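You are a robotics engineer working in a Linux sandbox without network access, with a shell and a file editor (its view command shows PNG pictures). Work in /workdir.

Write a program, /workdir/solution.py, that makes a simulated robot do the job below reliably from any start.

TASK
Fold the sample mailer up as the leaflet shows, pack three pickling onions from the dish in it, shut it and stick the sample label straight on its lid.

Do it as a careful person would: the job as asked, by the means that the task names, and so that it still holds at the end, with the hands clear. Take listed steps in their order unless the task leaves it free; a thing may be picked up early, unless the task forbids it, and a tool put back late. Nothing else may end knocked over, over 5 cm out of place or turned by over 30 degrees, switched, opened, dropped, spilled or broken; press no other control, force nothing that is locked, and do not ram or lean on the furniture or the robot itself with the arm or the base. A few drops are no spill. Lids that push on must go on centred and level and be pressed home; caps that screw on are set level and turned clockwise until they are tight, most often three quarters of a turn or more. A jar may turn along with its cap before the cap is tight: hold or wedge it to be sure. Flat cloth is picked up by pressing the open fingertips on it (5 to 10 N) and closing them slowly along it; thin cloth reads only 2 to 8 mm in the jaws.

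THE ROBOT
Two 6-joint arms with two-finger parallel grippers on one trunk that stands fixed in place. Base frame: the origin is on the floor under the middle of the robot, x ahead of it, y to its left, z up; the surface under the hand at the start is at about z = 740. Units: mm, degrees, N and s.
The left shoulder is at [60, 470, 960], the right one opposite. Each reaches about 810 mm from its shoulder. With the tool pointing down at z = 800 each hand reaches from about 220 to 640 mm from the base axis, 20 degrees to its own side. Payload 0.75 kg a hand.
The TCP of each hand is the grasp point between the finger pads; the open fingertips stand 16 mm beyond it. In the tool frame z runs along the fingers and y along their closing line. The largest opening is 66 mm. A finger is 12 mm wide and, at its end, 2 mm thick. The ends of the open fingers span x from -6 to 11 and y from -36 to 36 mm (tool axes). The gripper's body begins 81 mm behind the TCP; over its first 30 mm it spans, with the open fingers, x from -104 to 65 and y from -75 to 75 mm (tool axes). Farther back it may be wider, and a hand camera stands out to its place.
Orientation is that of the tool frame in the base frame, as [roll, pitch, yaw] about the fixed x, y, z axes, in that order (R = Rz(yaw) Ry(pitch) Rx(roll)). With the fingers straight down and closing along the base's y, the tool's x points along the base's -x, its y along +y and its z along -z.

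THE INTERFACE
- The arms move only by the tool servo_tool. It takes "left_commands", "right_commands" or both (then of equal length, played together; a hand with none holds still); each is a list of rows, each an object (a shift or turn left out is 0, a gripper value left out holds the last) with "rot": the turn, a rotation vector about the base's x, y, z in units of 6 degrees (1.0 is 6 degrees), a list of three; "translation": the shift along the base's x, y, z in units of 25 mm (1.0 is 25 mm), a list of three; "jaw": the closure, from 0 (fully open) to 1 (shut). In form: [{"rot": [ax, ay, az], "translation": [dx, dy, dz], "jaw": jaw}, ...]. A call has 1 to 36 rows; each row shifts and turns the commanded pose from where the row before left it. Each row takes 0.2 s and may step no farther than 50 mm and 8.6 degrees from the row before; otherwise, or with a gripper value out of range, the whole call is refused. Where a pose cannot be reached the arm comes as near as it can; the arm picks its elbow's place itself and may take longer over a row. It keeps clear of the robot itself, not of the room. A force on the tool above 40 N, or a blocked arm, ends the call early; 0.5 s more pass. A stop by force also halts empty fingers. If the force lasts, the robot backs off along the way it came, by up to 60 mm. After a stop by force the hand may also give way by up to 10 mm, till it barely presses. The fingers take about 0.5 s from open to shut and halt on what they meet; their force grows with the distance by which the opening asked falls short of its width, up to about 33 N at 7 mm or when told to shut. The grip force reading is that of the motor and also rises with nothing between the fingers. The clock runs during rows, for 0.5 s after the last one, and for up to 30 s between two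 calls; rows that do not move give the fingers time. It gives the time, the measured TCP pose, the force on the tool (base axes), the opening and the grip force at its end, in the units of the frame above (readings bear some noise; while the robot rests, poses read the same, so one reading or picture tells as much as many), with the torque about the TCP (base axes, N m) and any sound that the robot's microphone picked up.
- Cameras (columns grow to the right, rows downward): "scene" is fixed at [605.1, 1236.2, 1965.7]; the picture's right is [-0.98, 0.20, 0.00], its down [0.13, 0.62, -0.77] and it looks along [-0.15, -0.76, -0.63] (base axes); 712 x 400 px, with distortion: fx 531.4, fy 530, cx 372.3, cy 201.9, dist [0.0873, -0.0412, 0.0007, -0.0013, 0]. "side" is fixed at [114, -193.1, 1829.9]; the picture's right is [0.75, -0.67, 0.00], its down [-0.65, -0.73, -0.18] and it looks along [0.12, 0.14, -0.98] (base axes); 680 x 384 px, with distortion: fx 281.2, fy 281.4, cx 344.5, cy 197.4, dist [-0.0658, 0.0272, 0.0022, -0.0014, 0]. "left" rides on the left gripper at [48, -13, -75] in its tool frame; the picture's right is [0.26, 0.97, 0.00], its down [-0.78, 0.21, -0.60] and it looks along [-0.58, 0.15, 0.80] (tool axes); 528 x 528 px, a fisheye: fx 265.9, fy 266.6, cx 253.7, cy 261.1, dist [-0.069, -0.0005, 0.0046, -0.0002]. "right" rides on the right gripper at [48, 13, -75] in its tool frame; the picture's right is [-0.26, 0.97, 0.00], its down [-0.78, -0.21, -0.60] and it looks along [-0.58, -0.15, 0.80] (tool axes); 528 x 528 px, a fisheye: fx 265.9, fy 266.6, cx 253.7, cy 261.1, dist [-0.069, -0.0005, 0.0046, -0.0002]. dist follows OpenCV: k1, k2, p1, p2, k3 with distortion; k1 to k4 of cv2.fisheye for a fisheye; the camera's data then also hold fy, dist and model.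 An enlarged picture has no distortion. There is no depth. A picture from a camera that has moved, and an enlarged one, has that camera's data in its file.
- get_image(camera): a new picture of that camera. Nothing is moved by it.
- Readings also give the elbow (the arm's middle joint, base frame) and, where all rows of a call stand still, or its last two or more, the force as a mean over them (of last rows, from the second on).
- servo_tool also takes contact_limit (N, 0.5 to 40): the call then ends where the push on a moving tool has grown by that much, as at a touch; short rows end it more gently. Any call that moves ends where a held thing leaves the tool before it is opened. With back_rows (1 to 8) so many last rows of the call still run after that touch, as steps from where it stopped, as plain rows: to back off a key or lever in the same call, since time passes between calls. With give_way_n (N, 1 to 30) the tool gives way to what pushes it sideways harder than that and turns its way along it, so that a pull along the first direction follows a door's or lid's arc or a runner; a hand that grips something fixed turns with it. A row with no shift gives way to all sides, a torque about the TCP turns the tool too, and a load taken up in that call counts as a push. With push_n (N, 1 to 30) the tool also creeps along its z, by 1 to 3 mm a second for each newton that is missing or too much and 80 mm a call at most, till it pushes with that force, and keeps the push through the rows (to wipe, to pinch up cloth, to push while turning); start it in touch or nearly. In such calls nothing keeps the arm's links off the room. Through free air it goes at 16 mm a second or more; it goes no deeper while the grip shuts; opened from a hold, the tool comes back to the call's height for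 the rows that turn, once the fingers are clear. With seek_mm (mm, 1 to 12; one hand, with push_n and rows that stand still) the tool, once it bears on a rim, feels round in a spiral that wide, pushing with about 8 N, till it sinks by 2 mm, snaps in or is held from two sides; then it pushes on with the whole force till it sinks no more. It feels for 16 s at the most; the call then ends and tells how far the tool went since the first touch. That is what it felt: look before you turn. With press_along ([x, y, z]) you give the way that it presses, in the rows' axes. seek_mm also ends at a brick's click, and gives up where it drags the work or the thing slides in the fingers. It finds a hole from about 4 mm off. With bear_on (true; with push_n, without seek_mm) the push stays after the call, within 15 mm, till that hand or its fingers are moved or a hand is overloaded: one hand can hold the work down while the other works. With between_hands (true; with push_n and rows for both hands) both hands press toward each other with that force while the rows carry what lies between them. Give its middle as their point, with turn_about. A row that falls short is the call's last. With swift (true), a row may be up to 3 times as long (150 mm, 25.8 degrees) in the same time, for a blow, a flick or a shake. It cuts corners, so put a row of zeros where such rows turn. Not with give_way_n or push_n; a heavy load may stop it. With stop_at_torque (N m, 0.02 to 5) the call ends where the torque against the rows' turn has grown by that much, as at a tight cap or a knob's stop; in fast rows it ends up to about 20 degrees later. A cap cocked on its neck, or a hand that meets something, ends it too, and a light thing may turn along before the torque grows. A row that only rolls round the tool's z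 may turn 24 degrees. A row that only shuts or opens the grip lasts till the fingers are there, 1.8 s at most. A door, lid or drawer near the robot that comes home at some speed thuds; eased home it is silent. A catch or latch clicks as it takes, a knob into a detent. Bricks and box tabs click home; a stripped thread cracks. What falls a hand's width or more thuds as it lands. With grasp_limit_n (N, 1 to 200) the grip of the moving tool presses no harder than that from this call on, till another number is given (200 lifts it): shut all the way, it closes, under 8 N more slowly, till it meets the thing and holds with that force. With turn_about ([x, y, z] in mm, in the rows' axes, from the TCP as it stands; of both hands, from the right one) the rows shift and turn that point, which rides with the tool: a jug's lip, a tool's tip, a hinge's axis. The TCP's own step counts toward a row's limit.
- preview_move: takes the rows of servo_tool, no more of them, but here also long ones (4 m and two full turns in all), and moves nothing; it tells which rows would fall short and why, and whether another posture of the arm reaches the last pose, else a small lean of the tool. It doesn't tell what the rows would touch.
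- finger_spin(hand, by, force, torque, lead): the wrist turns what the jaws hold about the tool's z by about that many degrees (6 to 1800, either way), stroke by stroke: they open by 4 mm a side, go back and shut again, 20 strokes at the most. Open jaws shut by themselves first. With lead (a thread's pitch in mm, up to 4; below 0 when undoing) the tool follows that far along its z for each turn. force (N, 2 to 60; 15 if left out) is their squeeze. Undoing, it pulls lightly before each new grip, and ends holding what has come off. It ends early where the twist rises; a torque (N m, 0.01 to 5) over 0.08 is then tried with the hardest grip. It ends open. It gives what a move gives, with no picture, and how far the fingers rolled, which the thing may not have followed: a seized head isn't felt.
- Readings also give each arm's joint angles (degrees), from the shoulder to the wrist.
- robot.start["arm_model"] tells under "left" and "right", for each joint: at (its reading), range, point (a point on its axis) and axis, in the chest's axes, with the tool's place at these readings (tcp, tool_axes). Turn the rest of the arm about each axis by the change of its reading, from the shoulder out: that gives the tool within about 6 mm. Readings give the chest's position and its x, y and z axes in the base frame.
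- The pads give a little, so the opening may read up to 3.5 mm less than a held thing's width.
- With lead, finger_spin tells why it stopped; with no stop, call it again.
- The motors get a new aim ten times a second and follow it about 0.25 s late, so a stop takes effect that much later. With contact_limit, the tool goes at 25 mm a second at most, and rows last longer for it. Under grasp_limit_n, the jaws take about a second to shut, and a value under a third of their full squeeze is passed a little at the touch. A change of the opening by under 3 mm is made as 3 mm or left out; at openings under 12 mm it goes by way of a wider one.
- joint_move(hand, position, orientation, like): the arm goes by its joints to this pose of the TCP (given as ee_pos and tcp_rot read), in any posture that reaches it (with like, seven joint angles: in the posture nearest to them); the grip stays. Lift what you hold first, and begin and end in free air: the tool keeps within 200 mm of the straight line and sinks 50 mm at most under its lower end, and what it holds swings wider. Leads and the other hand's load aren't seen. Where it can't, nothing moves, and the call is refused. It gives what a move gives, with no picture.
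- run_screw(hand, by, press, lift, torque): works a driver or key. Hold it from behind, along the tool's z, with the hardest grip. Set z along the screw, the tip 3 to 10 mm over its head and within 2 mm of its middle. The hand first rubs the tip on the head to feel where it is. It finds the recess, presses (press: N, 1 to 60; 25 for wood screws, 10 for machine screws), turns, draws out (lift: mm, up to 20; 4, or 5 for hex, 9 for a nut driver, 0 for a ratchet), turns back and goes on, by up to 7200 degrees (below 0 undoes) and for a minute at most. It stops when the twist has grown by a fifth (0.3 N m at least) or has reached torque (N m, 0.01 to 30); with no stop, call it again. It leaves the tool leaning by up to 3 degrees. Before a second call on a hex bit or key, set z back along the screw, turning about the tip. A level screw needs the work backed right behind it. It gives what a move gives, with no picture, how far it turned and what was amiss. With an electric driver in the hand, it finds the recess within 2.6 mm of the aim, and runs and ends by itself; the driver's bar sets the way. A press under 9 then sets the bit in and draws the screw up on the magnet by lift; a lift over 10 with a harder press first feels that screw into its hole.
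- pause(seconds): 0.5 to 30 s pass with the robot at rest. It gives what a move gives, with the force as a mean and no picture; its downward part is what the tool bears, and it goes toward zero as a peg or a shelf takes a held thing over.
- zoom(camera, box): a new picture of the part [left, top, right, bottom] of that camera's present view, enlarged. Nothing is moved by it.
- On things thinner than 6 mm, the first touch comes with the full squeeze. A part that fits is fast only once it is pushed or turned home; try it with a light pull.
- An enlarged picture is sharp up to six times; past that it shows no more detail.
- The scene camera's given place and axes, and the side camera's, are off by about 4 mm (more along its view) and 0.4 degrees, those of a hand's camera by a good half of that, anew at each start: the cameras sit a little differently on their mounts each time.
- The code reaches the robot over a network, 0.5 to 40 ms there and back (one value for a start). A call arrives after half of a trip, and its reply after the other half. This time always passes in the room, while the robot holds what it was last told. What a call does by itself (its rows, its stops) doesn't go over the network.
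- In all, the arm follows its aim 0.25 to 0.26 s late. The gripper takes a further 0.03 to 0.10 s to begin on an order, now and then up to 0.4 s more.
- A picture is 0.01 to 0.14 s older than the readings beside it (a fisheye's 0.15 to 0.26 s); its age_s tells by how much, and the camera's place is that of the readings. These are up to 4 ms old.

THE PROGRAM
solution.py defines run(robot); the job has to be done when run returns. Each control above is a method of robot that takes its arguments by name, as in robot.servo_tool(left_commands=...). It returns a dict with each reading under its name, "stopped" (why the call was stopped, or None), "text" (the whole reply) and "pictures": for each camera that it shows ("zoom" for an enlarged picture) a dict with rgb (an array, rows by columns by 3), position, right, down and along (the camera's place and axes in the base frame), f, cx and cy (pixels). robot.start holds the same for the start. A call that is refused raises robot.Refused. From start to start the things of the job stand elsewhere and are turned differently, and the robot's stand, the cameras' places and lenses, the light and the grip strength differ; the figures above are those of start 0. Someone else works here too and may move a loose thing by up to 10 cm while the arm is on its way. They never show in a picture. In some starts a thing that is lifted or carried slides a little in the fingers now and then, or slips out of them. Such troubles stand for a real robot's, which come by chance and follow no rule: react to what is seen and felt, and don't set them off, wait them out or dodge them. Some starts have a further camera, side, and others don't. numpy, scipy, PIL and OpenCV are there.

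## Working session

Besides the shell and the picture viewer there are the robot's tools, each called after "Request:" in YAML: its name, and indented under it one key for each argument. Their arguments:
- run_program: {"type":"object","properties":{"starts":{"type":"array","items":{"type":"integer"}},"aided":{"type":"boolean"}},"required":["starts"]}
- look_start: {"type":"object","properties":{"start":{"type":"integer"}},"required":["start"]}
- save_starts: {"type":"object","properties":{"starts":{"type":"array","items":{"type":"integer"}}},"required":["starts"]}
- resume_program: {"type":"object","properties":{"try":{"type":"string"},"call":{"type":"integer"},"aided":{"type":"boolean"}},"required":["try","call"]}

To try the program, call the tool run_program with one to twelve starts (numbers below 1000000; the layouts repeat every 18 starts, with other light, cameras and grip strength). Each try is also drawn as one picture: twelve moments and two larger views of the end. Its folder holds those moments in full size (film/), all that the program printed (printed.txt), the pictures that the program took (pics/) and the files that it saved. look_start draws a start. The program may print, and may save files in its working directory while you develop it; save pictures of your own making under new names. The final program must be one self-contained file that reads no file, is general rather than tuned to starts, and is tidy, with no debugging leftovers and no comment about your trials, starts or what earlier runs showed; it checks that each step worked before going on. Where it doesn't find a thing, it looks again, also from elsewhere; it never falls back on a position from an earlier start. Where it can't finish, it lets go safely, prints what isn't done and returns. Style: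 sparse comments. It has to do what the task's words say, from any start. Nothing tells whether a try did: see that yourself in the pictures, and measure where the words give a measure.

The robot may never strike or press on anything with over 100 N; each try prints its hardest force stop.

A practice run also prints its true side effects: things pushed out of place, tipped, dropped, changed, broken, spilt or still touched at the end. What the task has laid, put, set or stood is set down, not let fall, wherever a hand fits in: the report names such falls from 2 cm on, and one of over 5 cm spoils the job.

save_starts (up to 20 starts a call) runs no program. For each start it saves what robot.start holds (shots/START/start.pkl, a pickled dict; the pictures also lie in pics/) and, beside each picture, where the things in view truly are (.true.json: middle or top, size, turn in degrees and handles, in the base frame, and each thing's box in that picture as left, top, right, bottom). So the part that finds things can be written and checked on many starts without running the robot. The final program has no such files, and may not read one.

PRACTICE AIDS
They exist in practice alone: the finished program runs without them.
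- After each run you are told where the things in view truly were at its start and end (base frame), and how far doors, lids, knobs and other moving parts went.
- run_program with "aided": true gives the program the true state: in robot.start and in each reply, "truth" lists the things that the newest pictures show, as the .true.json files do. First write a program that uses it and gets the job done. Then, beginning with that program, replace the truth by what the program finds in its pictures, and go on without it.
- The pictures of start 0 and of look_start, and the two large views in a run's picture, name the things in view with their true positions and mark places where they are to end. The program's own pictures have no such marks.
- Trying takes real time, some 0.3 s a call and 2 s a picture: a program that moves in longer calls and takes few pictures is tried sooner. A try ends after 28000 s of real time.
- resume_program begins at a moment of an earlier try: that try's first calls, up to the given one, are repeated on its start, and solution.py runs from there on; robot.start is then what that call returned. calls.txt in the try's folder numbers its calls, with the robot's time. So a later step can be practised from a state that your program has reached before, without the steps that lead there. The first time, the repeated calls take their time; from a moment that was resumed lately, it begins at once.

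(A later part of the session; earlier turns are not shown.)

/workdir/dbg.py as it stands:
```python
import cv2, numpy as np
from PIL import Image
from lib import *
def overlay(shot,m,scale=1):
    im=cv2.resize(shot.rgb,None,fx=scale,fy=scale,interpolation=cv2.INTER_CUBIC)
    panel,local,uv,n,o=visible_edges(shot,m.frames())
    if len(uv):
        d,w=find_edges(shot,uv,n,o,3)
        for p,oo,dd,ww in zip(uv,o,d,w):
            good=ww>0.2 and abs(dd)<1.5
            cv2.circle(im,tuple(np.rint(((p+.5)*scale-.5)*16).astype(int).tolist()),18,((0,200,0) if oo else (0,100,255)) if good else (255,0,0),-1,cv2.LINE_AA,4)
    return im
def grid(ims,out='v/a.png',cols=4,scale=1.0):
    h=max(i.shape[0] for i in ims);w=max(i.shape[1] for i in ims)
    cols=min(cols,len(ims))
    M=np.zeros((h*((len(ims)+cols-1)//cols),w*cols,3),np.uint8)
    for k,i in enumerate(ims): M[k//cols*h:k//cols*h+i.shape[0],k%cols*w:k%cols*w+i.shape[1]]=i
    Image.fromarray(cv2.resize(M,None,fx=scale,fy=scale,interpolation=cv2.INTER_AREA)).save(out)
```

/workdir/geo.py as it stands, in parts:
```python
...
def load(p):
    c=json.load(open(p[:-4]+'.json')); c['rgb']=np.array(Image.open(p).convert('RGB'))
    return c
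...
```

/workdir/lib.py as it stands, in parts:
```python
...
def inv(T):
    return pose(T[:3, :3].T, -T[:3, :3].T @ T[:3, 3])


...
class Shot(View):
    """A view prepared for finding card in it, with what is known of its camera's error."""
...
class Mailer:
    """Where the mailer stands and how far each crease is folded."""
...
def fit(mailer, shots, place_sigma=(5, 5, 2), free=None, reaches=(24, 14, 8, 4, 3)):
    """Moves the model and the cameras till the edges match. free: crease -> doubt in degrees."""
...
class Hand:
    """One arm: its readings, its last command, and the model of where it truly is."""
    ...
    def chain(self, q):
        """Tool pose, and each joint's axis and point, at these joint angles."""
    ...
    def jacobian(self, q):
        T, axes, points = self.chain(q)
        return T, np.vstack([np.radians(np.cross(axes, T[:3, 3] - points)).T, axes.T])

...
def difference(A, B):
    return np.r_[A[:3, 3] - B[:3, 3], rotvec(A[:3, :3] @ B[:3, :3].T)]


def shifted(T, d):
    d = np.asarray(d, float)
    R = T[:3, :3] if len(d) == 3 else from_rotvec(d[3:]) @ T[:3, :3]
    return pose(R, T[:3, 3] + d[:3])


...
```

Request:
run_program:
  starts: [12,1]
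  aided: true

```text
start 12: the program ran to its end; ended at 81 s after 74 calls; force stops 0; side effects: none; picture: runs/007_start12/film.png
truly, at the start (base frame, mm): sample mailer middle [316.0, -47.0, 741.0], turned -95.0 degrees; pickling onion middle [337.0, 317.0, 765.0], turned 68.0 degrees; sample mailer inside top [320.0, -47.0, 743.0], turned -95.0 degrees; pickling onion middle [406.0, 285.0, 764.0], turned 68.0 degrees; pickling onion middle [265.0, 341.0, 763.0], turned 68.0 degrees; sample label middle [273.0, -409.0, 815.0], turned -108.0 degrees; sample mailer back wall middle [405.0, -55.0, 741.0], turned to -0.0 degrees (shut 90.0, open 0.0); sample mailer front wall middle [228.0, -39.0, 741.0], turned to 0.0 degrees (shut 90.0, open 0.0); sample mailer right back ear middle [393.0, -174.0, 741.0], turned to 0.0 degrees (shut 90.0, open 0.0); sample mailer left back ear middle [414.0, 65.0, 741.0], turned to 0.0 degrees (shut 90.0, open 0.0); sample mailer right outer wall middle [305.0, -177.0, 741.0], turned to -0.0 degrees (shut 90.0, open 0.0); sample mailer left outer wall middle [327.0, 84.0, 741.0], turned to -0.0 degrees (shut 90.0, open 0.0); sample mailer lid middle [492.0, -62.0, 741.0], turned to -0.0 degrees (shut 90.0, open 0.0); sample mailer right wall top middle [301.0, -213.0, 741.0], turned to 0.0 degrees (shut 90.0, open 0.0); sample mailer right front ear middle [218.0, -159.0, 741.0], turned to -0.0 degrees (shut 90.0, open 0.0); sample mailer left wall top middle [331.0, 119.0, 741.0], turned to 0.0 degrees (shut 90.0, open 0.0)
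truly, at the end (base frame, mm): sample mailer middle [316.0, -47.0, 741.0], turned -95.0 degrees; pickling onion middle [337.0, 317.0, 765.0], turned 68.0 degrees; sample mailer inside top [320.0, -47.0, 743.0], turned -95.0 degrees; pickling onion middle [406.0, 285.0, 764.0], turned 68.0 degrees; pickling onion middle [265.0, 341.0, 763.0], turned 68.0 degrees; sample label middle [273.0, -409.0, 815.0], turned -108.0 degrees; label feeder middle [309.0, -421.0, 777.0], turned -108.0 degrees; dish middle [335.0, 313.0, 749.0], turned 68.0 degrees; sample mailer right inner wall middle [298.0, -248.0, 741.0], turned to 0.0 degrees (shut 90.0, open 0.0); sample mailer right wall top middle [301.0, -213.0, 741.0], turned to 0.0 degrees (shut 90.0, open 0.0); sample mailer right outer wall middle [305.0, -177.0, 741.0], turned to -0.0 degrees (shut 90.0, open 0.0); sample mailer right front ear middle [218.0, -159.0, 741.0], turned to -0.0 degrees (shut 90.0, open 0.0); sample mailer right back ear middle [393.0, -174.0, 741.0], turned to 0.0 degrees (shut 90.0, open 0.0); sample mailer left inner wall middle [334.0, 155.0, 741.0], turned to 0.0 degrees (shut 90.0, open 0.0)
truly, parts that move: sample mailer back wall turns from 90 (shut) to 0 (open) degrees: -0 at the start, -0 to -0 on the way, -0 at the end; sample mailer front wall turns from 90 (shut) to 0 (open) degrees: 0 at the start, 0 to 0 on the way, 0 at the end; sample mailer right back ear turns from 90 (shut) to 0 (open) degrees: 0 at the start, 0 to 0 on the way, 0 at the end; sample mailer left back ear turns from 90 (shut) to 0 (open) degrees: 0 at the start, 0 to 0 on the way, 0 at the end; sample mailer right outer wall turns from 90 (shut) to 0 (open) degrees: -0 at the start, -0 to -0 on the way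, -0 at the end; sample mailer left outer wall turns from 90 (shut) to 0 (open) degrees: -0 at the start, -0 to -0 on the way, -0 at the end; sample mailer lid turns from 90 (shut) to 0 (open) degrees: -0 at the start, -0 to -0 on the way, -0 at the end; sample mailer right wall top turns from 90 (shut) to 0 (open) degrees: 0 at the start, 0 to 0 on the way, 0 at the end

start 1: the program ran to its end; ended at 78 s after 74 calls; force stops 0; side effects: none; picture: runs/007_start1/film.png
truly, at the start (base frame, mm): sample mailer middle [336.0, -58.0, 741.0], turned -59.0 degrees; pickling onion middle [351.0, 286.0, 763.0], turned 78.0 degrees; sample mailer inside top [339.0, -56.0, 743.0], turned -59.0 degrees; pickling onion middle [499.0, 254.0, 764.0], turned 78.0 degrees; pickling onion middle [426.0, 275.0, 765.0], turned 78.0 degrees; sample label middle [302.0, -378.0, 815.0], turned -74.0 degrees; sample mailer front wall middle [259.0, -103.0, 741.0], turned to 0.0 degrees (shut 90.0, open 0.0); sample mailer right outer wall middle [403.0, -171.0, 741.0], turned to -0.0 degrees (shut 90.0, open 0.0); sample mailer right front ear middle [322.0, -206.0, 741.0], turned to -0.0 degrees (shut 90.0, open 0.0); sample mailer back wall middle [412.0, -13.0, 741.0], turned to -0.0 degrees (shut 90.0, open 0.0); sample mailer right wall top middle [421.0, -202.0, 741.0], turned to 0.0 degrees (shut 90.0, open 0.0); sample mailer right back ear middle [472.0, -117.0, 741.0], turned to 0.0 degrees (shut 90.0, open 0.0); sample mailer left outer wall middle [269.0, 55.0, 741.0], turned to -0.0 degrees (shut 90.0, open 0.0); sample mailer left front ear middle [199.0, 0.0, 741.0], turned to -0.0 degrees (shut 90.0, open 0.0); sample mailer right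 inner wall middle [439.0, -232.0, 741.0], turned to 0.0 degrees (shut 90.0, open 0.0); sample mailer left back ear middle [350.0, 90.0, 741.0], turned to 0.0 degrees (shut 90.0, open 0.0)
truly, at the end (base frame, mm): sample mailer middle [336.0, -58.0, 741.0], turned -59.0 degrees; pickling onion middle [351.0, 286.0, 763.0], turned 78.0 degrees; sample mailer inside top [339.0, -56.0, 743.0], turned -59.0 degrees; pickling onion middle [499.0, 254.0, 764.0], turned 78.0 degrees; pickling onion middle [426.0, 275.0, 765.0], turned 78.0 degrees; sample label middle [302.0, -378.0, 815.0], turned -74.0 degrees; label feeder middle [338.0, -367.0, 777.0], turned -74.0 degrees; dish middle [425.0, 270.0, 749.0], turned 78.0 degrees; sample mailer right front ear middle [322.0, -206.0, 741.0], turned to -0.0 degrees (shut 90.0, open 0.0); sample mailer right inner wall middle [439.0, -232.0, 741.0], turned to 0.0 degrees (shut 90.0, open 0.0); sample mailer right wall top middle [421.0, -202.0, 741.0], turned to 0.0 degrees (shut 90.0, open 0.0); sample mailer right outer wall middle [403.0, -171.0, 741.0], turned to -0.0 degrees (shut 90.0, open 0.0)
truly, parts that move: sample mailer front wall turns from 90 (shut) to 0 (open) degrees: 0 at the start, 0 to 0 on the way, 0 at the end; sample mailer right outer wall turns from 90 (shut) to 0 (open) degrees: -0 at the start, -0 to -0 on the way, -0 at the end; sample mailer right front ear turns from 90 (shut) to 0 (open) degrees: -0 at the start, -0 to -0 on the way, -0 at the end; sample mailer back wall turns from 90 (shut) to 0 (open) degrees: -0 at the start, -0 to -0 on the way, -0 at the end; sample mailer right wall top turns from 90 (shut) to 0 (open) degrees: 0 at the start, 0 to 0 on the way, 0 at the end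; sample mailer right back ear turns from 90 (shut) to 0 (open) degrees: 0 at the start, 0 to 0 on the way, 0 at the end; sample mailer left outer wall turns from 90 (shut) to 0 (open) degrees: -0 at the start, -0 to -0 on the way, -0 at the end; sample mailer left front ear turns from 90 (shut) to 0 (open) degrees: -0 at the start, -0 to -0 on the way, -0 at the end
```

```bash
cd /workdir; ls runs; head -20 runs/007*/log.txt
```

```text
002_start1
003_start0
004_start0
005_start5
006_start12
007_start1
007_start12
==> runs/007_start1/log.txt <==
left (330, 100, 950) [54.  21.2 82.7  0.  76.  53.9] [-1.7  1.5 -3.1 -0.1 -0.1 -0. ] [-5.9  9.  -1.6] [-0.3 -0.2 -0.5  0.  -0.  -0.1]
left (330, 100, 950) [ 53.6  21.6  81.7   1.   77.5 -36.6] [-2.6  1.7 -1.2 -0.   1.2  0.1] [-4.5  5.2 -1.6] [-0.  -0.2 -0.4  0.   0.1 -0. ]
left (330, 100, 850) [ 53.6  28.3  90.    1.1  62.2 -37. ] [-1.7  0.3  4.  -0.2  1.1 -0. ] [ 0.9 -1.8  3.3] [ 0.4 -0.4  0.  -0.  -0.  -0. ]
left (330, 100, 810) [ 53.5  32.4  92.    1.2  56.3 -37.2] [-1.4  0.7  2.  -0.1  1.2 -0. ] [-0.1 -1.9  4.2] [0.1 0.3 0.3 0.  0.  0. ]
left (330, 100, 850) [  53.8   30.7   89.3   -0.1   63.3 -125.8] [ -2.8   5.1 -12.1   2.8   2.    0.5] [ 1.3 -1.  -6. ] [ 0.5 -0.3  0.3 -0.1 -0.1 -0.1]
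left (330, 100, 850) [  44.9   21.   111.2   39.6   34.7 -165.9] [-3.9  2.6 -8.6  2.4  1.8 -0.7] [ 6.5 -6.5 -3.6] [ 0.3 -0.4  0.7 -0.   0.  -0. ]
left (330, 150, 820) [  42.8   20.6  114.5   47.8   33.2 -175.4] [ -3.1 -38.   17.   13.5   1.8  -0.8] [ 7.  -6.6 -3.8] [0.3 0.2 0.2 0.  0.1 0. ]
left (330, 150, 820) [  42.8   20.6  114.5   47.9   33.2 -175.4] [ -3.2 -38.1  17.2  24.8   1.9  -0.9] [ 5.4 -5.1 -5.6] [ 0.4  0.1  0.1 -0.   0.   0. ]
left (330, 150, 850) [  50.9   13.7  115.7   12.5   25.3 -169.1] [ -2.1 -38.7  17.6  20.9  -7.9   9.1] [ 4.  -4.3 -5. ] [ 0.  -0.2  0.3 -0.1 -0.1 -0. ]
left (330, 100, 850) [  55.6   15.7  121.2  -28.3   -5.6 -175.2] [  0.1 -40.6  29.9   1.1 -15.4  16.2] [-0.2 -1.6  3.4] [ 0.3 -0.5  0.3  0.  -0.1  0. ]
left (330, 100, 850) [  55.9   15.7  120.8  -26.9   -2.5 -173.1] [  0.3 -36.4  25.5   5.2 -61.4 -59.2] [-2.6  4.7  1.4] [ 0.2  0.   0.1 -0.  -0.   0. ]
left (330, 100, 850) [  55.9   15.7  120.7  -26.9   -2.5 -173.1] [  0.3 -36.5  25.5 -11.9 -79.7 -51.5] [-1.9  5.4  1.8] [ 0.5 -0.4  0.8 -0.1 -0.1  0. ]
left (400, 0, 850) [  56.1   19.4  115.2  -35.6   -0.8 -163.8] [-55.1  42.9  23.6 -11.5 -80.  -50.7] [-3.5  5.6  4. ] [ 0.1  0.2  0.3  0.  -0.  -0.1]
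left (300, 0, 850) [  56.1   19.4  115.2  -35.8   -0.8 -163.7] [  44.9   42.8   23.6   31.8  -81.9 -145.5] [-2.5  4.9  4.1] [ 0.1  0.3  0.3  0.  -0.   0.1]
left (300, 0, 850) [ 65.9  35.9  75.8 -26.2  68.9 -91.5] [  42.6   40.3   25.1   37.4  -15.4 -166. ] [-4.9 10.3  0.5] [-0.1 -0.5  0.1 -0.   0.  -0. ]
left (300, 0, 850) [ 72.2  46.1  66.1 -44.3  85.6 -83.3] [  44.5   40.5   24.4   82.1   32.8 -145.7] [-3.5 12.7  1.3] [-0.5  0.1 -0.4  0.   0.1 -0.1]
left (330, 100, 950) [  60.    26.7   76.3  -32.4   88.7 -106.1] [  45.9   36.5   18.7   37.    33.9 -163.1] [ 6.1 -9.8 -1. ] [ 0.2 -0.1 -0.3  0.1  0.  -0. ]
left (300, 430, 1000) [  21.9  -24.   126.4  -33.4   67.8 -137.9] [  45.    35.5   27.    36.7   32.3 -163.2] [ 6.1 -3.5  1. ] [-0.2 -0.4 -0.2  0.   0.  -0.1]
right (330, 100, 950) [53.7 20.8 81.8  0.4 77.2 53.6] [-1.2 -1.9  3.6  0.4  0.2 -0. ] [-4.5 -6.9 -1.7] [ 0.1 -0.1  0.5 -0.  -0.1 -0. ]
right (330, 100, 950) [ 53.4  21.8  80.8   1.1  78.3 -36.6] [-1.  -1.   1.1 -0.1  1.4 -0.3] [-5.4 -6.8 -1.6] [ 0.2 -0.4  0.2  0.1 -0.   0. ]

==> runs/007_start12/log.txt <==
left (330, 100, 950) [53.7 21.1 82.6  0.  76.3 53.6] [-0.4  3.1 -1.9 -0.  -0.1 -0.1] [-5.5  8.1 -0.4] [-0.1  0.2 -0.5  0.   0.1  0. ]
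left (330, 100, 950) [ 53.5  21.5  81.4   1.   77.6 -36.5] [-1.5  1.3  0.5 -0.2  1.1  0.3] [-2.   4.5  0.1] [ 0.1  0.   0.1 -0.  -0.  -0. ]
left (330, 100, 850) [ 53.3  28.3  90.2   1.1  61.7 -36.9] [ 0.8  1.1  3.5 -0.5  0.9  0.4] [ 0.4 -1.2  3.7] [ 0.  -0.1 -0.5  0.   0.  -0. ]
left (330, 100, 810) [ 53.2  32.1  92.2   1.2  55.8 -37.2] [ 0.9  1.5  3.3 -0.5  0.9  0.3] [ 1.  -1.7  3.6] [ 0.4  0.2  0.4 -0.1 -0.   0. ]
left (330, 100, 850) [  53.5   30.3   89.7    0.5   63.3 -126.3] [ -2.9   6.4 -10.8   2.4   2.3   0.5] [ 1.3 -2.9 -5.2] [-0.   0.1  0.3  0.   0.1  0. ]
left (330, 100, 850) [  44.8   21.   111.    39.6   35.  -165.8] [-3.   2.4 -7.5  2.3  2.  -0.7] [ 7.6 -6.4 -4.4] [-0.2 -0.3  0.4 -0.  -0.  -0. ]
left (330, 150, 820) [  42.6   20.5  114.4   47.7   33.5 -175.3] [ -2.5 -37.3  18.7  13.4   2.   -0.7] [ 6.7 -6.4 -3.5] [ 0.4  0.2 -0.5  0.1 -0.  -0. ]
left (330, 150, 820) [  42.6   20.4  114.5   47.9   33.5 -175.3] [ -2.6 -37.5  19.2  24.6   2.   -0.9] [ 6.5 -5.8 -4.9] [ 0.2  0.4 -0.5  0.1  0.1  0.1]
left (330, 150, 850) [  50.5   13.7  115.2   12.9   26.4 -169.5] [ -0.9 -37.6  19.7  21.1  -7.4   9. ] [ 5.1 -5.2 -3.9] [ 0.1 -0.1 -0.5  0.   0.   0. ]
left (330, 100, 850) [  55.5   15.5  121.3  -29.    -5.  -174.4] [  0.7 -39.1  30.    1.6 -15.4  16.5] [-2.5 -0.2  4. ] [ 0.   0.4 -0.2  0.1  0.  -0. ]
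left (330, 100, 850) [  55.9   15.5  120.7  -27.3   -2.  -172.6] [  0.5 -35.9  26.6   5.5 -61.3 -59. ] [-2.6  3.5  2.5] [ 0.4  0.2  0.2  0.1 -0.  -0.1]
left (330, 100, 850) [  55.9   15.5  120.7  -27.2   -2.  -172.6] [  0.6 -36.   26.6 -11.7 -79.6 -51.3] [-2.1  4.3  1.6] [ 0.3  0.3  0.2  0.  -0.   0.1]
left (400, 0, 850) [  56.1   17.9  117.2  -29.4   -1.3 -170.2] [-60.5  49.7  26.2 -11.7 -80.1 -51. ] [-2.4  5.6  2.3] [-0.   0.5 -0.3  0.   0.   0. ]
left (300, 0, 850) [ 75.9  44.6  62.8 -21.4  99.6 -96.2] [-59.9  48.1  26.9  49.6  -1.5 -83. ] [-2.6 12.5 -0.1] [-0.1  0.3  0.1  0.   0.1 -0. ]
left (300, 0, 850) [ 53.2  48.9  63.   33.6 102.  -42. ] [-60.3  49.5  14.9 -21.2  26.7 -90. ] [ 10.3 -13.2  -4. ] [-0.  -0.1 -0.1 -0.   0.  -0.1]
left (300, 0, 850) [ 59.2  48.4  58.2  18.5 103.8 -24.2] [-61.   49.4  15.9   2.1  51.3 -82.1] [-0.2  0.1 -2.5] [ 0.2 -0.2  0.3 -0.1 -0.1 -0. ]
left (330, 100, 950) [ 46.5  36.8  66.5  24.3 121.7 -34. ] [-58.5  45.2  19.3 -21.5  50.9 -78.7] [  9.2 -10.1  -3.1] [ 0.5 -0.2 -0.5  0.   0.   0. ]
left (300, 430, 1000) [  7.5  -1.7 112.2  -9.6 118.8 -78.8] [-56.5  45.1  28.5 -22.6  50.  -79.6] [ 7.6 -1.4  0. ] [-0.2  0.2  0.   0.   0.   0.1]
right (330, 100, 950) [53.8 20.8 82.2  0.2 76.8 53.8] [-1.4 -1.9  2.1  0.3 -0.  -0.1] [-6.  -8.2 -1.1] [-0.2 -0.4 -0.1 -0.  -0.   0. ]
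right (330, 100, 950) [ 53.4  21.6  80.6   1.3  79.  -36.7] [-2.5 -2.1  3.4 -0.2  1.8 -0.2] [-4.6 -5.4 -1.4] [ 0.2  0.   0.5  0.  -0.1 -0. ]
```

```bash
cd /workdir
cat > t.py <<'E'
from dbg import *
import pickle,glob,time
np.set_printoptions(precision=1,suppress=True,linewidth=200)
for run in ('007_start12','007_start1'):
  m,data,sc,st=pickle.load(open(f'runs/{run}/cal.pkl','rb'))
  M=Mailer(*m['centre'][:2],m['yaw'])
  for name in ('left','right'):
    H=Hand(name,st);D=[]
    for h,read,q,F,pic,tr in data:
        if h!=name: continue
        s=Shot(pic,(8,3),read[:3,3])
        f=fit(M,[s],(.01,.01,.01),reaches=(40,30,24,14,8,4,3))
        if f.support>110: D.append((read,q,F,s.error,f.support))
    def res(x,show=False):
        out=[]
        for read,q,F,e,sup in D:
            T0,J=H.jacobian(q)
            T=H.chain(q+x[:6])[0]@inv(T0)@read@shifted(np.eye(4),x[6:12])
            r=difference(shifted(read,e),T)
            if show: print('  ',q,F,'e',e,'res',r,round(sup))
            out.append(r*[1,1,1,3,3,3])
        return np.r_[np.concatenate(out),x[:6]/3,x[6:9]/3,x[9:12]/0.3]
    r=least_squares(res,np.zeros(12),loss='soft_l1')
    print(run,name,r.x);res(r.x,True)
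E
python3 t.py
```

```text
007_start12 left [-0.5 -0.6  0.3  2.6 -0.4  3.2  0.7  1.  -3.1 -0.1 -0.3 -0. ]
   [53.7 21.1 82.6  0.  76.3 53.6] [-5.5  8.1 -0.4] e [-2.6 -1.   7.3 -2.1  1.7  4.5] res [ 1.5  1.   0.9 -0.2  0.4  0.1] 176
   [ 53.5  21.5  81.4   1.   77.6 -36.5] [-2.   4.5  0.1] e [-0.9 -1.4  6.7 -2.3  1.8  4.5] res [ 1.4  0.8  0.2 -0.   0.3  0.1] 215
   [ 53.3  28.3  90.2   1.1  61.7 -36.9] [ 0.4 -1.2  3.7] e [-1.1 -2.9  7.4 -2.1  1.5  5.1] res [ 0.1 -0.7  0.8 -0.   0.2  0. ] 193
   [ 53.2  32.1  92.2   1.2  55.8 -37.2] [ 1.  -1.7  3.6] e [-1.3 -3.   6.6 -2.   1.4  5.2] res [-0.7 -0.8  0.   0.   0.2 -0. ] 186
   [  53.5   30.3   89.7    0.5   63.3 -126.3] [ 1.3 -2.9 -5.2] e [-0.8 -4.1  6.5 -1.8  1.7  5.1] res [0.5 0.2 0.  0.  0.2 0. ] 120
   [  44.8   21.   111.    39.6   35.  -165.8] [ 7.6 -6.4 -4.4] e [ 4.3 -0.7  8.7 -1.8  2.8  4.8] res [ 0.2  0.3 -0.1 -0.1  0.2 -0.4] 146
   [  42.6   20.5  114.4   47.7   33.5 -175.3] [ 6.7 -6.4 -3.5] e [ 5.1 -0.5  8.4 -1.6  2.6  4.5] res [ 0.1  0.  -0.4  0.1  0.  -0.7] 155
   [  42.6   20.4  114.5   47.9   33.5 -175.3] [ 6.5 -5.8 -4.9] e [ 4.9  0.5  8.1 -1.9  2.9  4.9] res [-0.1  0.9 -0.6 -0.3  0.3 -0.3] 160
   [  50.5   13.7  115.2   12.9   26.4 -169.5] [ 5.1 -5.2 -3.9] e [ 1.2 -0.7  7.7 -2.5  2.8  4.9] res [ 0.3 -0.2  0.1 -0.2  0.2 -0.1] 184
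   [  55.5   15.5  121.3  -29.    -5.  -174.4] [-2.5 -0.2  4. ] e [ 1.9  2.9  6.8 -2.9  3.5  4.3] res [ 0.  -0.5 -0.  -0.3  0.1 -0.1] 235
   [  55.9   15.5  120.7  -27.3   -2.  -172.6] [-2.6  3.5  2.5] e [ 1.5  2.6  7.  -2.8  3.3  4.3] res [-0.  -0.4  0.2 -0.2 -0.1 -0.2] 244
   [  55.9   15.5  120.7  -27.2   -2.  -172.6] [-2.1  4.3  1.6] e [ 1.5  2.7  6.9 -2.9  3.4  4.4] res [-0.  -0.3  0.1 -0.3  0.  -0. ] 245
   [  56.1   17.9  117.2  -29.4   -1.3 -170.2] [-2.4  5.6  2.3] e [ 0.5  4.2  6.4 -2.9  3.5  4.4] res [-1.   1.1 -0.4 -0.2  0.1 -0. ] 242
   [ 59.2  48.4  58.2  18.5 103.8 -24.2] [-0.2  0.1 -2.5] e [-0.9 -3.4  7.2 -0.6  0.5  4.1] res [-1.   0.7 -0.7 -0.2 -0.3 -0. ] 119
007_start12 right [ 0.1  0.4 -0.6 -0.4  1.   0.1  0.8 -0.2 -0.5 -0.  -0.1  0. ]
   [53.8 20.8 82.2  0.2 76.8 53.8] [-6.  -8.2 -1.1] e [-0.6 -1.2  0.9 -1.   0.2 -0. ] res [-0.   0.3  0.7 -0.   0.1 -0. ] 224
   [ 53.4  21.6  80.6   1.3  79.  -36.7] [-4.6 -5.4 -1.4] e [ 0.4 -2.7  0.6 -0.7  0.2  0.1] res [-0.  -0.7  0.4  0.2 -0.   0. ] 237
   [ 53.4  28.1  89.4   1.3  63.3 -37.1] [0.4 1.2 3.1] e [ 0.2 -2.3 -0.3 -0.6  0.2  0.1] res [-0.2 -0.4 -0.1  0.2 -0.1  0. ] 209
   [ 53.4  32.   91.3   1.4  57.5 -37.3] [0.5 0.7 3.6] e [ 0.2 -2.1 -0.7 -0.6  0.2  0.2] res [-0.  -0.2 -0.4  0.2 -0.1  0.1] 169
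   [  53.9   30.2   89.4   -0.1   64.  -125.7] [ 1.5 -0.2 -5.4] e [ 1.8 -0.8 -0.1 -0.8  0.5  0.1] res [0.9 0.2 0.  0.1 0.2 0. ] 118
   [  45.    20.4  111.    38.4   35.1 -164.5] [ 6.7  5.4 -2.8] e [-0.7  0.8 -0.6 -0.3  0.7  0.7] res [-0.1  0.  -0.   0.1  0.  -0. ] 114
   [  42.7   19.9  114.8   47.3   33.4 -174.9] [ 6.5  5.8 -4. ] e [-0.9  1.4 -0.1 -0.3  0.5  1. ] res [-0.1  0.2  0.3 -0.1 -0.2  0.2] 113
   [  42.7   19.8  114.9   47.8   33.3 -175.1] [ 5.   5.2 -5.1] e [-1.2  1.4 -0.1 -0.2  0.7  0.8] res [-0.4  0.1  0.2  0.  -0.1 -0. ] 118
   [  50.6   12.9  115.8   13.    26.  -169.7] [ 5.6  7.8 -3.3] e [-0.1  0.2 -1.3 -0.7  0.6  0.3] res [ 0.  -0.3 -0.5  0.1  0.  -0. ] 167
   [  54.8   12.8  118.8    0.7   13.  -175.6] [3.2 3.7 0.6] e [ 0.2  0.7 -1.6 -0.6  0.6  0.2] res [ 0.2  0.1 -0.4  0.3  0.2 -0. ] 206
   [  49.3   30.    83.3   14.    72.1 -107.1] [-7.3 -7.8  0.3] e [ 1.5 -0.5  0.1 -0.9  0.6  0.4] res [ 0.9  0.9  0.5 -0.1  0.1  0.1] 123
   [  44.7   43.9   64.2   24.7   97.4 -118.5] [-8.  -8.8  0.6] e [ 0.8 -1.5  0.  -0.8  0.5  0.5] res [ 0.1  0.3  0.4 -0.   0.1  0. ] 119
   [  45.7   68.9   16.3   28.6  117.8 -106.5] [-5.7 -6.3  1.3] e [-1.5 -4.7 -4.4 -1.7  1.  -0. ] res [-1.6 -1.9 -3.3 -0.8  0.7 -0.4] 130
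   [ 62.9  15.3 117.7  23.7  10.8  75.1] [ 4.9  6.1 -4.2] e [-2.3  0.3 -1.3 -0.5  0.4  0.6] res [-0.1 -0.6  0.4  0.2  0.   0.1] 200
   [ 73.   17.1 111.5 -43.6  30.2 136.2] [-1.9 -7.5  2.2] e [ 1.  -0.3 -0.2 -0.6 -0.7 -0.3] res [-0.3 -0.2  0.1  0.1 -0.1  0.1] 203
   [ 54.3  -1.9 113.    1.6  46.8  85.3] [ 1.2  1.5 -5.6] e [-0.2 -0.3  0.  -0.9  0.4  0.1] res [0.4 0.2 0.3 0.  0.2 0. ] 228
   [-22.2 -35.8 130.7  23.6  82.2   7.2] [-2.5  2.7 -3.6] e [-1.3 -0.6  0.7  0.1  1.1  0.4] res [ 0.8 -0.2 -0.9  0.2  0.2  0.1] 182
007_start1 left [ 0.  -0.   0.2  0.   0.   1.5 -3.9 -0.9  2.8  0.1  0.  -0. ]
   [54.  21.2 82.7  0.  76.  53.9] [-5.9  9.  -1.6] e [ 1.7  0.7 -2.3  0.  -0.   1.5] res [-1.5  0.8  1.1  0.1 -0.1 -0. ] 153
   [ 53.6  21.6  81.7   1.   77.5 -36.6] [-4.5  5.2 -1.6] e [-1.8 -2.9 -3.6  0.1 -0.   1.7] res [-0.2  0.4 -0.2 -0.1 -0.3  0.2] 226
   [ 53.6  28.3  90.    1.1  62.2 -37. ] [ 0.9 -1.8  3.3] e [-1.6 -3.4 -3.8  0.1  0.   1.7] res [ 0.  -0.2 -0.5 -0.  -0.2  0.2] 220
   [ 53.5  32.4  92.    1.2  56.3 -37.2] [-0.1 -1.9  4.2] e [-1.8 -3.5 -3.7  0.2 -0.   1.7] res [-0.1 -0.3 -0.5 -0.  -0.3  0.2] 211
   [  44.9   21.   111.2   39.6   34.7 -165.9] [ 6.5 -6.5 -3.6] e [-5.1 -0.4 -4.2  0.1  1.   1.6] res [-0.  -0.4 -0.9 -0.1  0.1  0.3] 133
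   [  42.8   20.6  114.5   47.8   33.2 -175.4] [ 7.  -6.6 -3.8] e [-5.1 -0.8 -3.9  0.2  0.5  1. ] res [ 0.  -0.7 -0.7 -0.  -0.4 -0.3] 140
   [  42.8   20.6  114.5   47.9   33.2 -175.4] [ 5.4 -5.1 -5.6] e [-5.  -0.1 -3.8 -0.   0.8  1.5] res [ 0.1  0.1 -0.6 -0.3 -0.1  0.3] 138
   [  50.9   13.7  115.7   12.5   25.3 -169.1] [ 4.  -4.3 -5. ] e [-3.3  1.6 -5.4 -0.2  0.6  1.5] res [-0.1 -0.3 -0.5 -0.1 -0.1  0.1] 175
   [  55.6   15.7  121.2  -28.3   -5.6 -175.2] [-0.2 -1.6  3.4] e [ 0.8  2.3 -5.  -0.2  0.6  1. ] res [-0.3  0.2  0.2  0.2 -0.3 -0.1] 238
   [  55.9   15.7  120.8  -26.9   -2.5 -173.1] [-2.6  4.7  1.4] e [ 1.1  2.8 -5.1 -0.4  0.5  1. ] res [ 0.3  0.5  0.2  0.  -0.4 -0.2] 240
   [  55.9   15.7  120.7  -26.9   -2.5 -173.1] [-1.9  5.4  1.8] e [ 0.7  2.3 -5.2 -0.3  0.7  1.3] res [-0.2  0.1  0.1  0.1 -0.2  0.1] 240
   [  56.1   19.4  115.2  -35.6   -0.8 -163.8] [-3.5  5.6  4. ] e [ 1.1  2.8 -4.2 -0.4  0.7  1.3] res [ 0.2  0.5  1.1  0.  -0.2  0.2] 238
   [  56.1   19.4  115.2  -35.8   -0.8 -163.7] [-2.5  4.9  4.1] e [ 1.1  2.8 -5.  -0.3  0.7  1.2] res [ 0.2  0.6  0.3  0.2 -0.2  0.1] 235
   [ 65.9  35.9  75.8 -26.2  68.9 -91.5] [-4.9 10.3  0.5] e [-3.7  0.8 -4.9 -0.3 -0.3  1.6] res [-0.5 -0.4 -0.2  0.1 -0.2  0.2] 197
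   [ 72.2  46.1  66.1 -44.3  85.6 -83.3] [-3.5 12.7  1.3] e [-2.5  2.5 -5.5 -0.5 -0.6  1.3] res [-0.6  0.2 -0.7  0.1 -0.   0.1] 192
   [  60.    26.7   76.3  -32.4   88.7 -106.1] [ 6.1 -9.8 -1. ] e [-3.2  1.5 -3.7 -0.2 -0.3  1.3] res [ 0.  -0.7  0.6  0.2  0.3  0. ] 186
007_start1 right [ 0.4 -0.3  0.4  0.4 -1.9  0.1 -1.  -1.8  1.7  0.2 -0.1 -0. ]
   [53.7 20.8 81.8  0.4 77.2 53.6] [-4.5 -6.9 -1.7] e [ 0.7  3.7 -1.8  1.5 -0.9  0.1] res [ 0.2 -0.8  0.   0.1 -0.  -0. ] 210
   [ 53.4  21.8  80.8   1.1  78.3 -36.6] [-5.4 -6.8 -1.6] e [ 1.4  6.6 -1.8  1.9 -0.8  0.1] res [ 0.2 -0.7  0.   0.2  0.1 -0. ] 237
   [ 53.4  28.2  89.7   1.3  62.7 -37. ] [-0.4  0.8  3.9] e [ 1.6  6.8 -2.7  2.  -0.9  0.1] res [ 0.3 -0.3 -1.1  0.3  0.1  0.1] 185
   [ 53.4  32.   91.8   1.3  56.8 -37.4] [0.7 0.1 3.4] e [ 1.4  6.9 -3.   2.  -0.9  0.2] res [-0.  -0.2 -1.4  0.3  0.1  0.1] 171
   [  42.6   20.5  114.2   47.5   33.5 -175.2] [ 6.5  5.  -4.5] e [ 1.2  4.  -1.   0.4 -1.  -0.6] res [-0.5  0.3 -0.9  0.   0.2  0.3] 110
   [  50.6   13.8  115.1   13.    25.8 -169.5] [ 6.   6.6 -3.2] e [-1.4  6.6  0.3  1.6 -0.7 -0.2] res [-0.6  0.8 -0.7  0.2  0.1  0. ] 157
   [  55.3   13.6  119.1   -3.8    9.9 -174.4] [2.9 2.7 1.1] e [-3.3  5.2  0.4  2.2  0.4 -0.2] res [-0.7 -0.6 -1.2  0.6  0.9 -0.5] 235
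   [  50.2   30.7   82.1   12.1   71.9 -108.9] [-6.3 -7.8 -0.2] e [-1.2  7.7 -2.4  1.7 -0.8 -0.1] res [-0.8 -0.4 -0.8  0.1  0.1  0.2] 116
   [  46.1   69.9   14.2   27.2  118.  -110.2] [-1.3 -1.5  0.7] e [-0.1  9.   3.5  3.2 -2.1 -0.7] res [ 1.9 -0.7  5.6  1.6 -1.5 -0. ] 114
   [ 62.2  16.1 117.5  36.7  10.9  58.1] [ 4.9  6.9 -4. ] e [ 2.   1.9  0.3  0.9 -0.8 -0.6] res [-0.1  1.1  0.2  0.2  0.2  0.2] 218
   [ 72.3  17.4 111.4 -42.1  28.1 130.7] [-1.7 -6.9  0.7] e [-6.2  4.8 -1.1  1.9  0.8  1.2] res [-1.1  1.   0.2  0.5  0.1  0.2] 215
   [ 53.8  -1.5 112.8   4.4  46.6  79.2] [ 1.4  1.1 -5.1] e [ 1.5  2.9  1.   1.5 -0.6  0.1] res [ 1.3 -0.7  1.6  0.1  0.2  0.1] 228
   [-21.5 -34.4 130.6  24.1  82.2   3.6] [-3.   1.8 -4. ] e [ 2.9 -3.5  0.3 -0.9 -1.6 -0.8] res [-2.3 -2.4  3.3 -0.4 -0.  -0.3] 156
```

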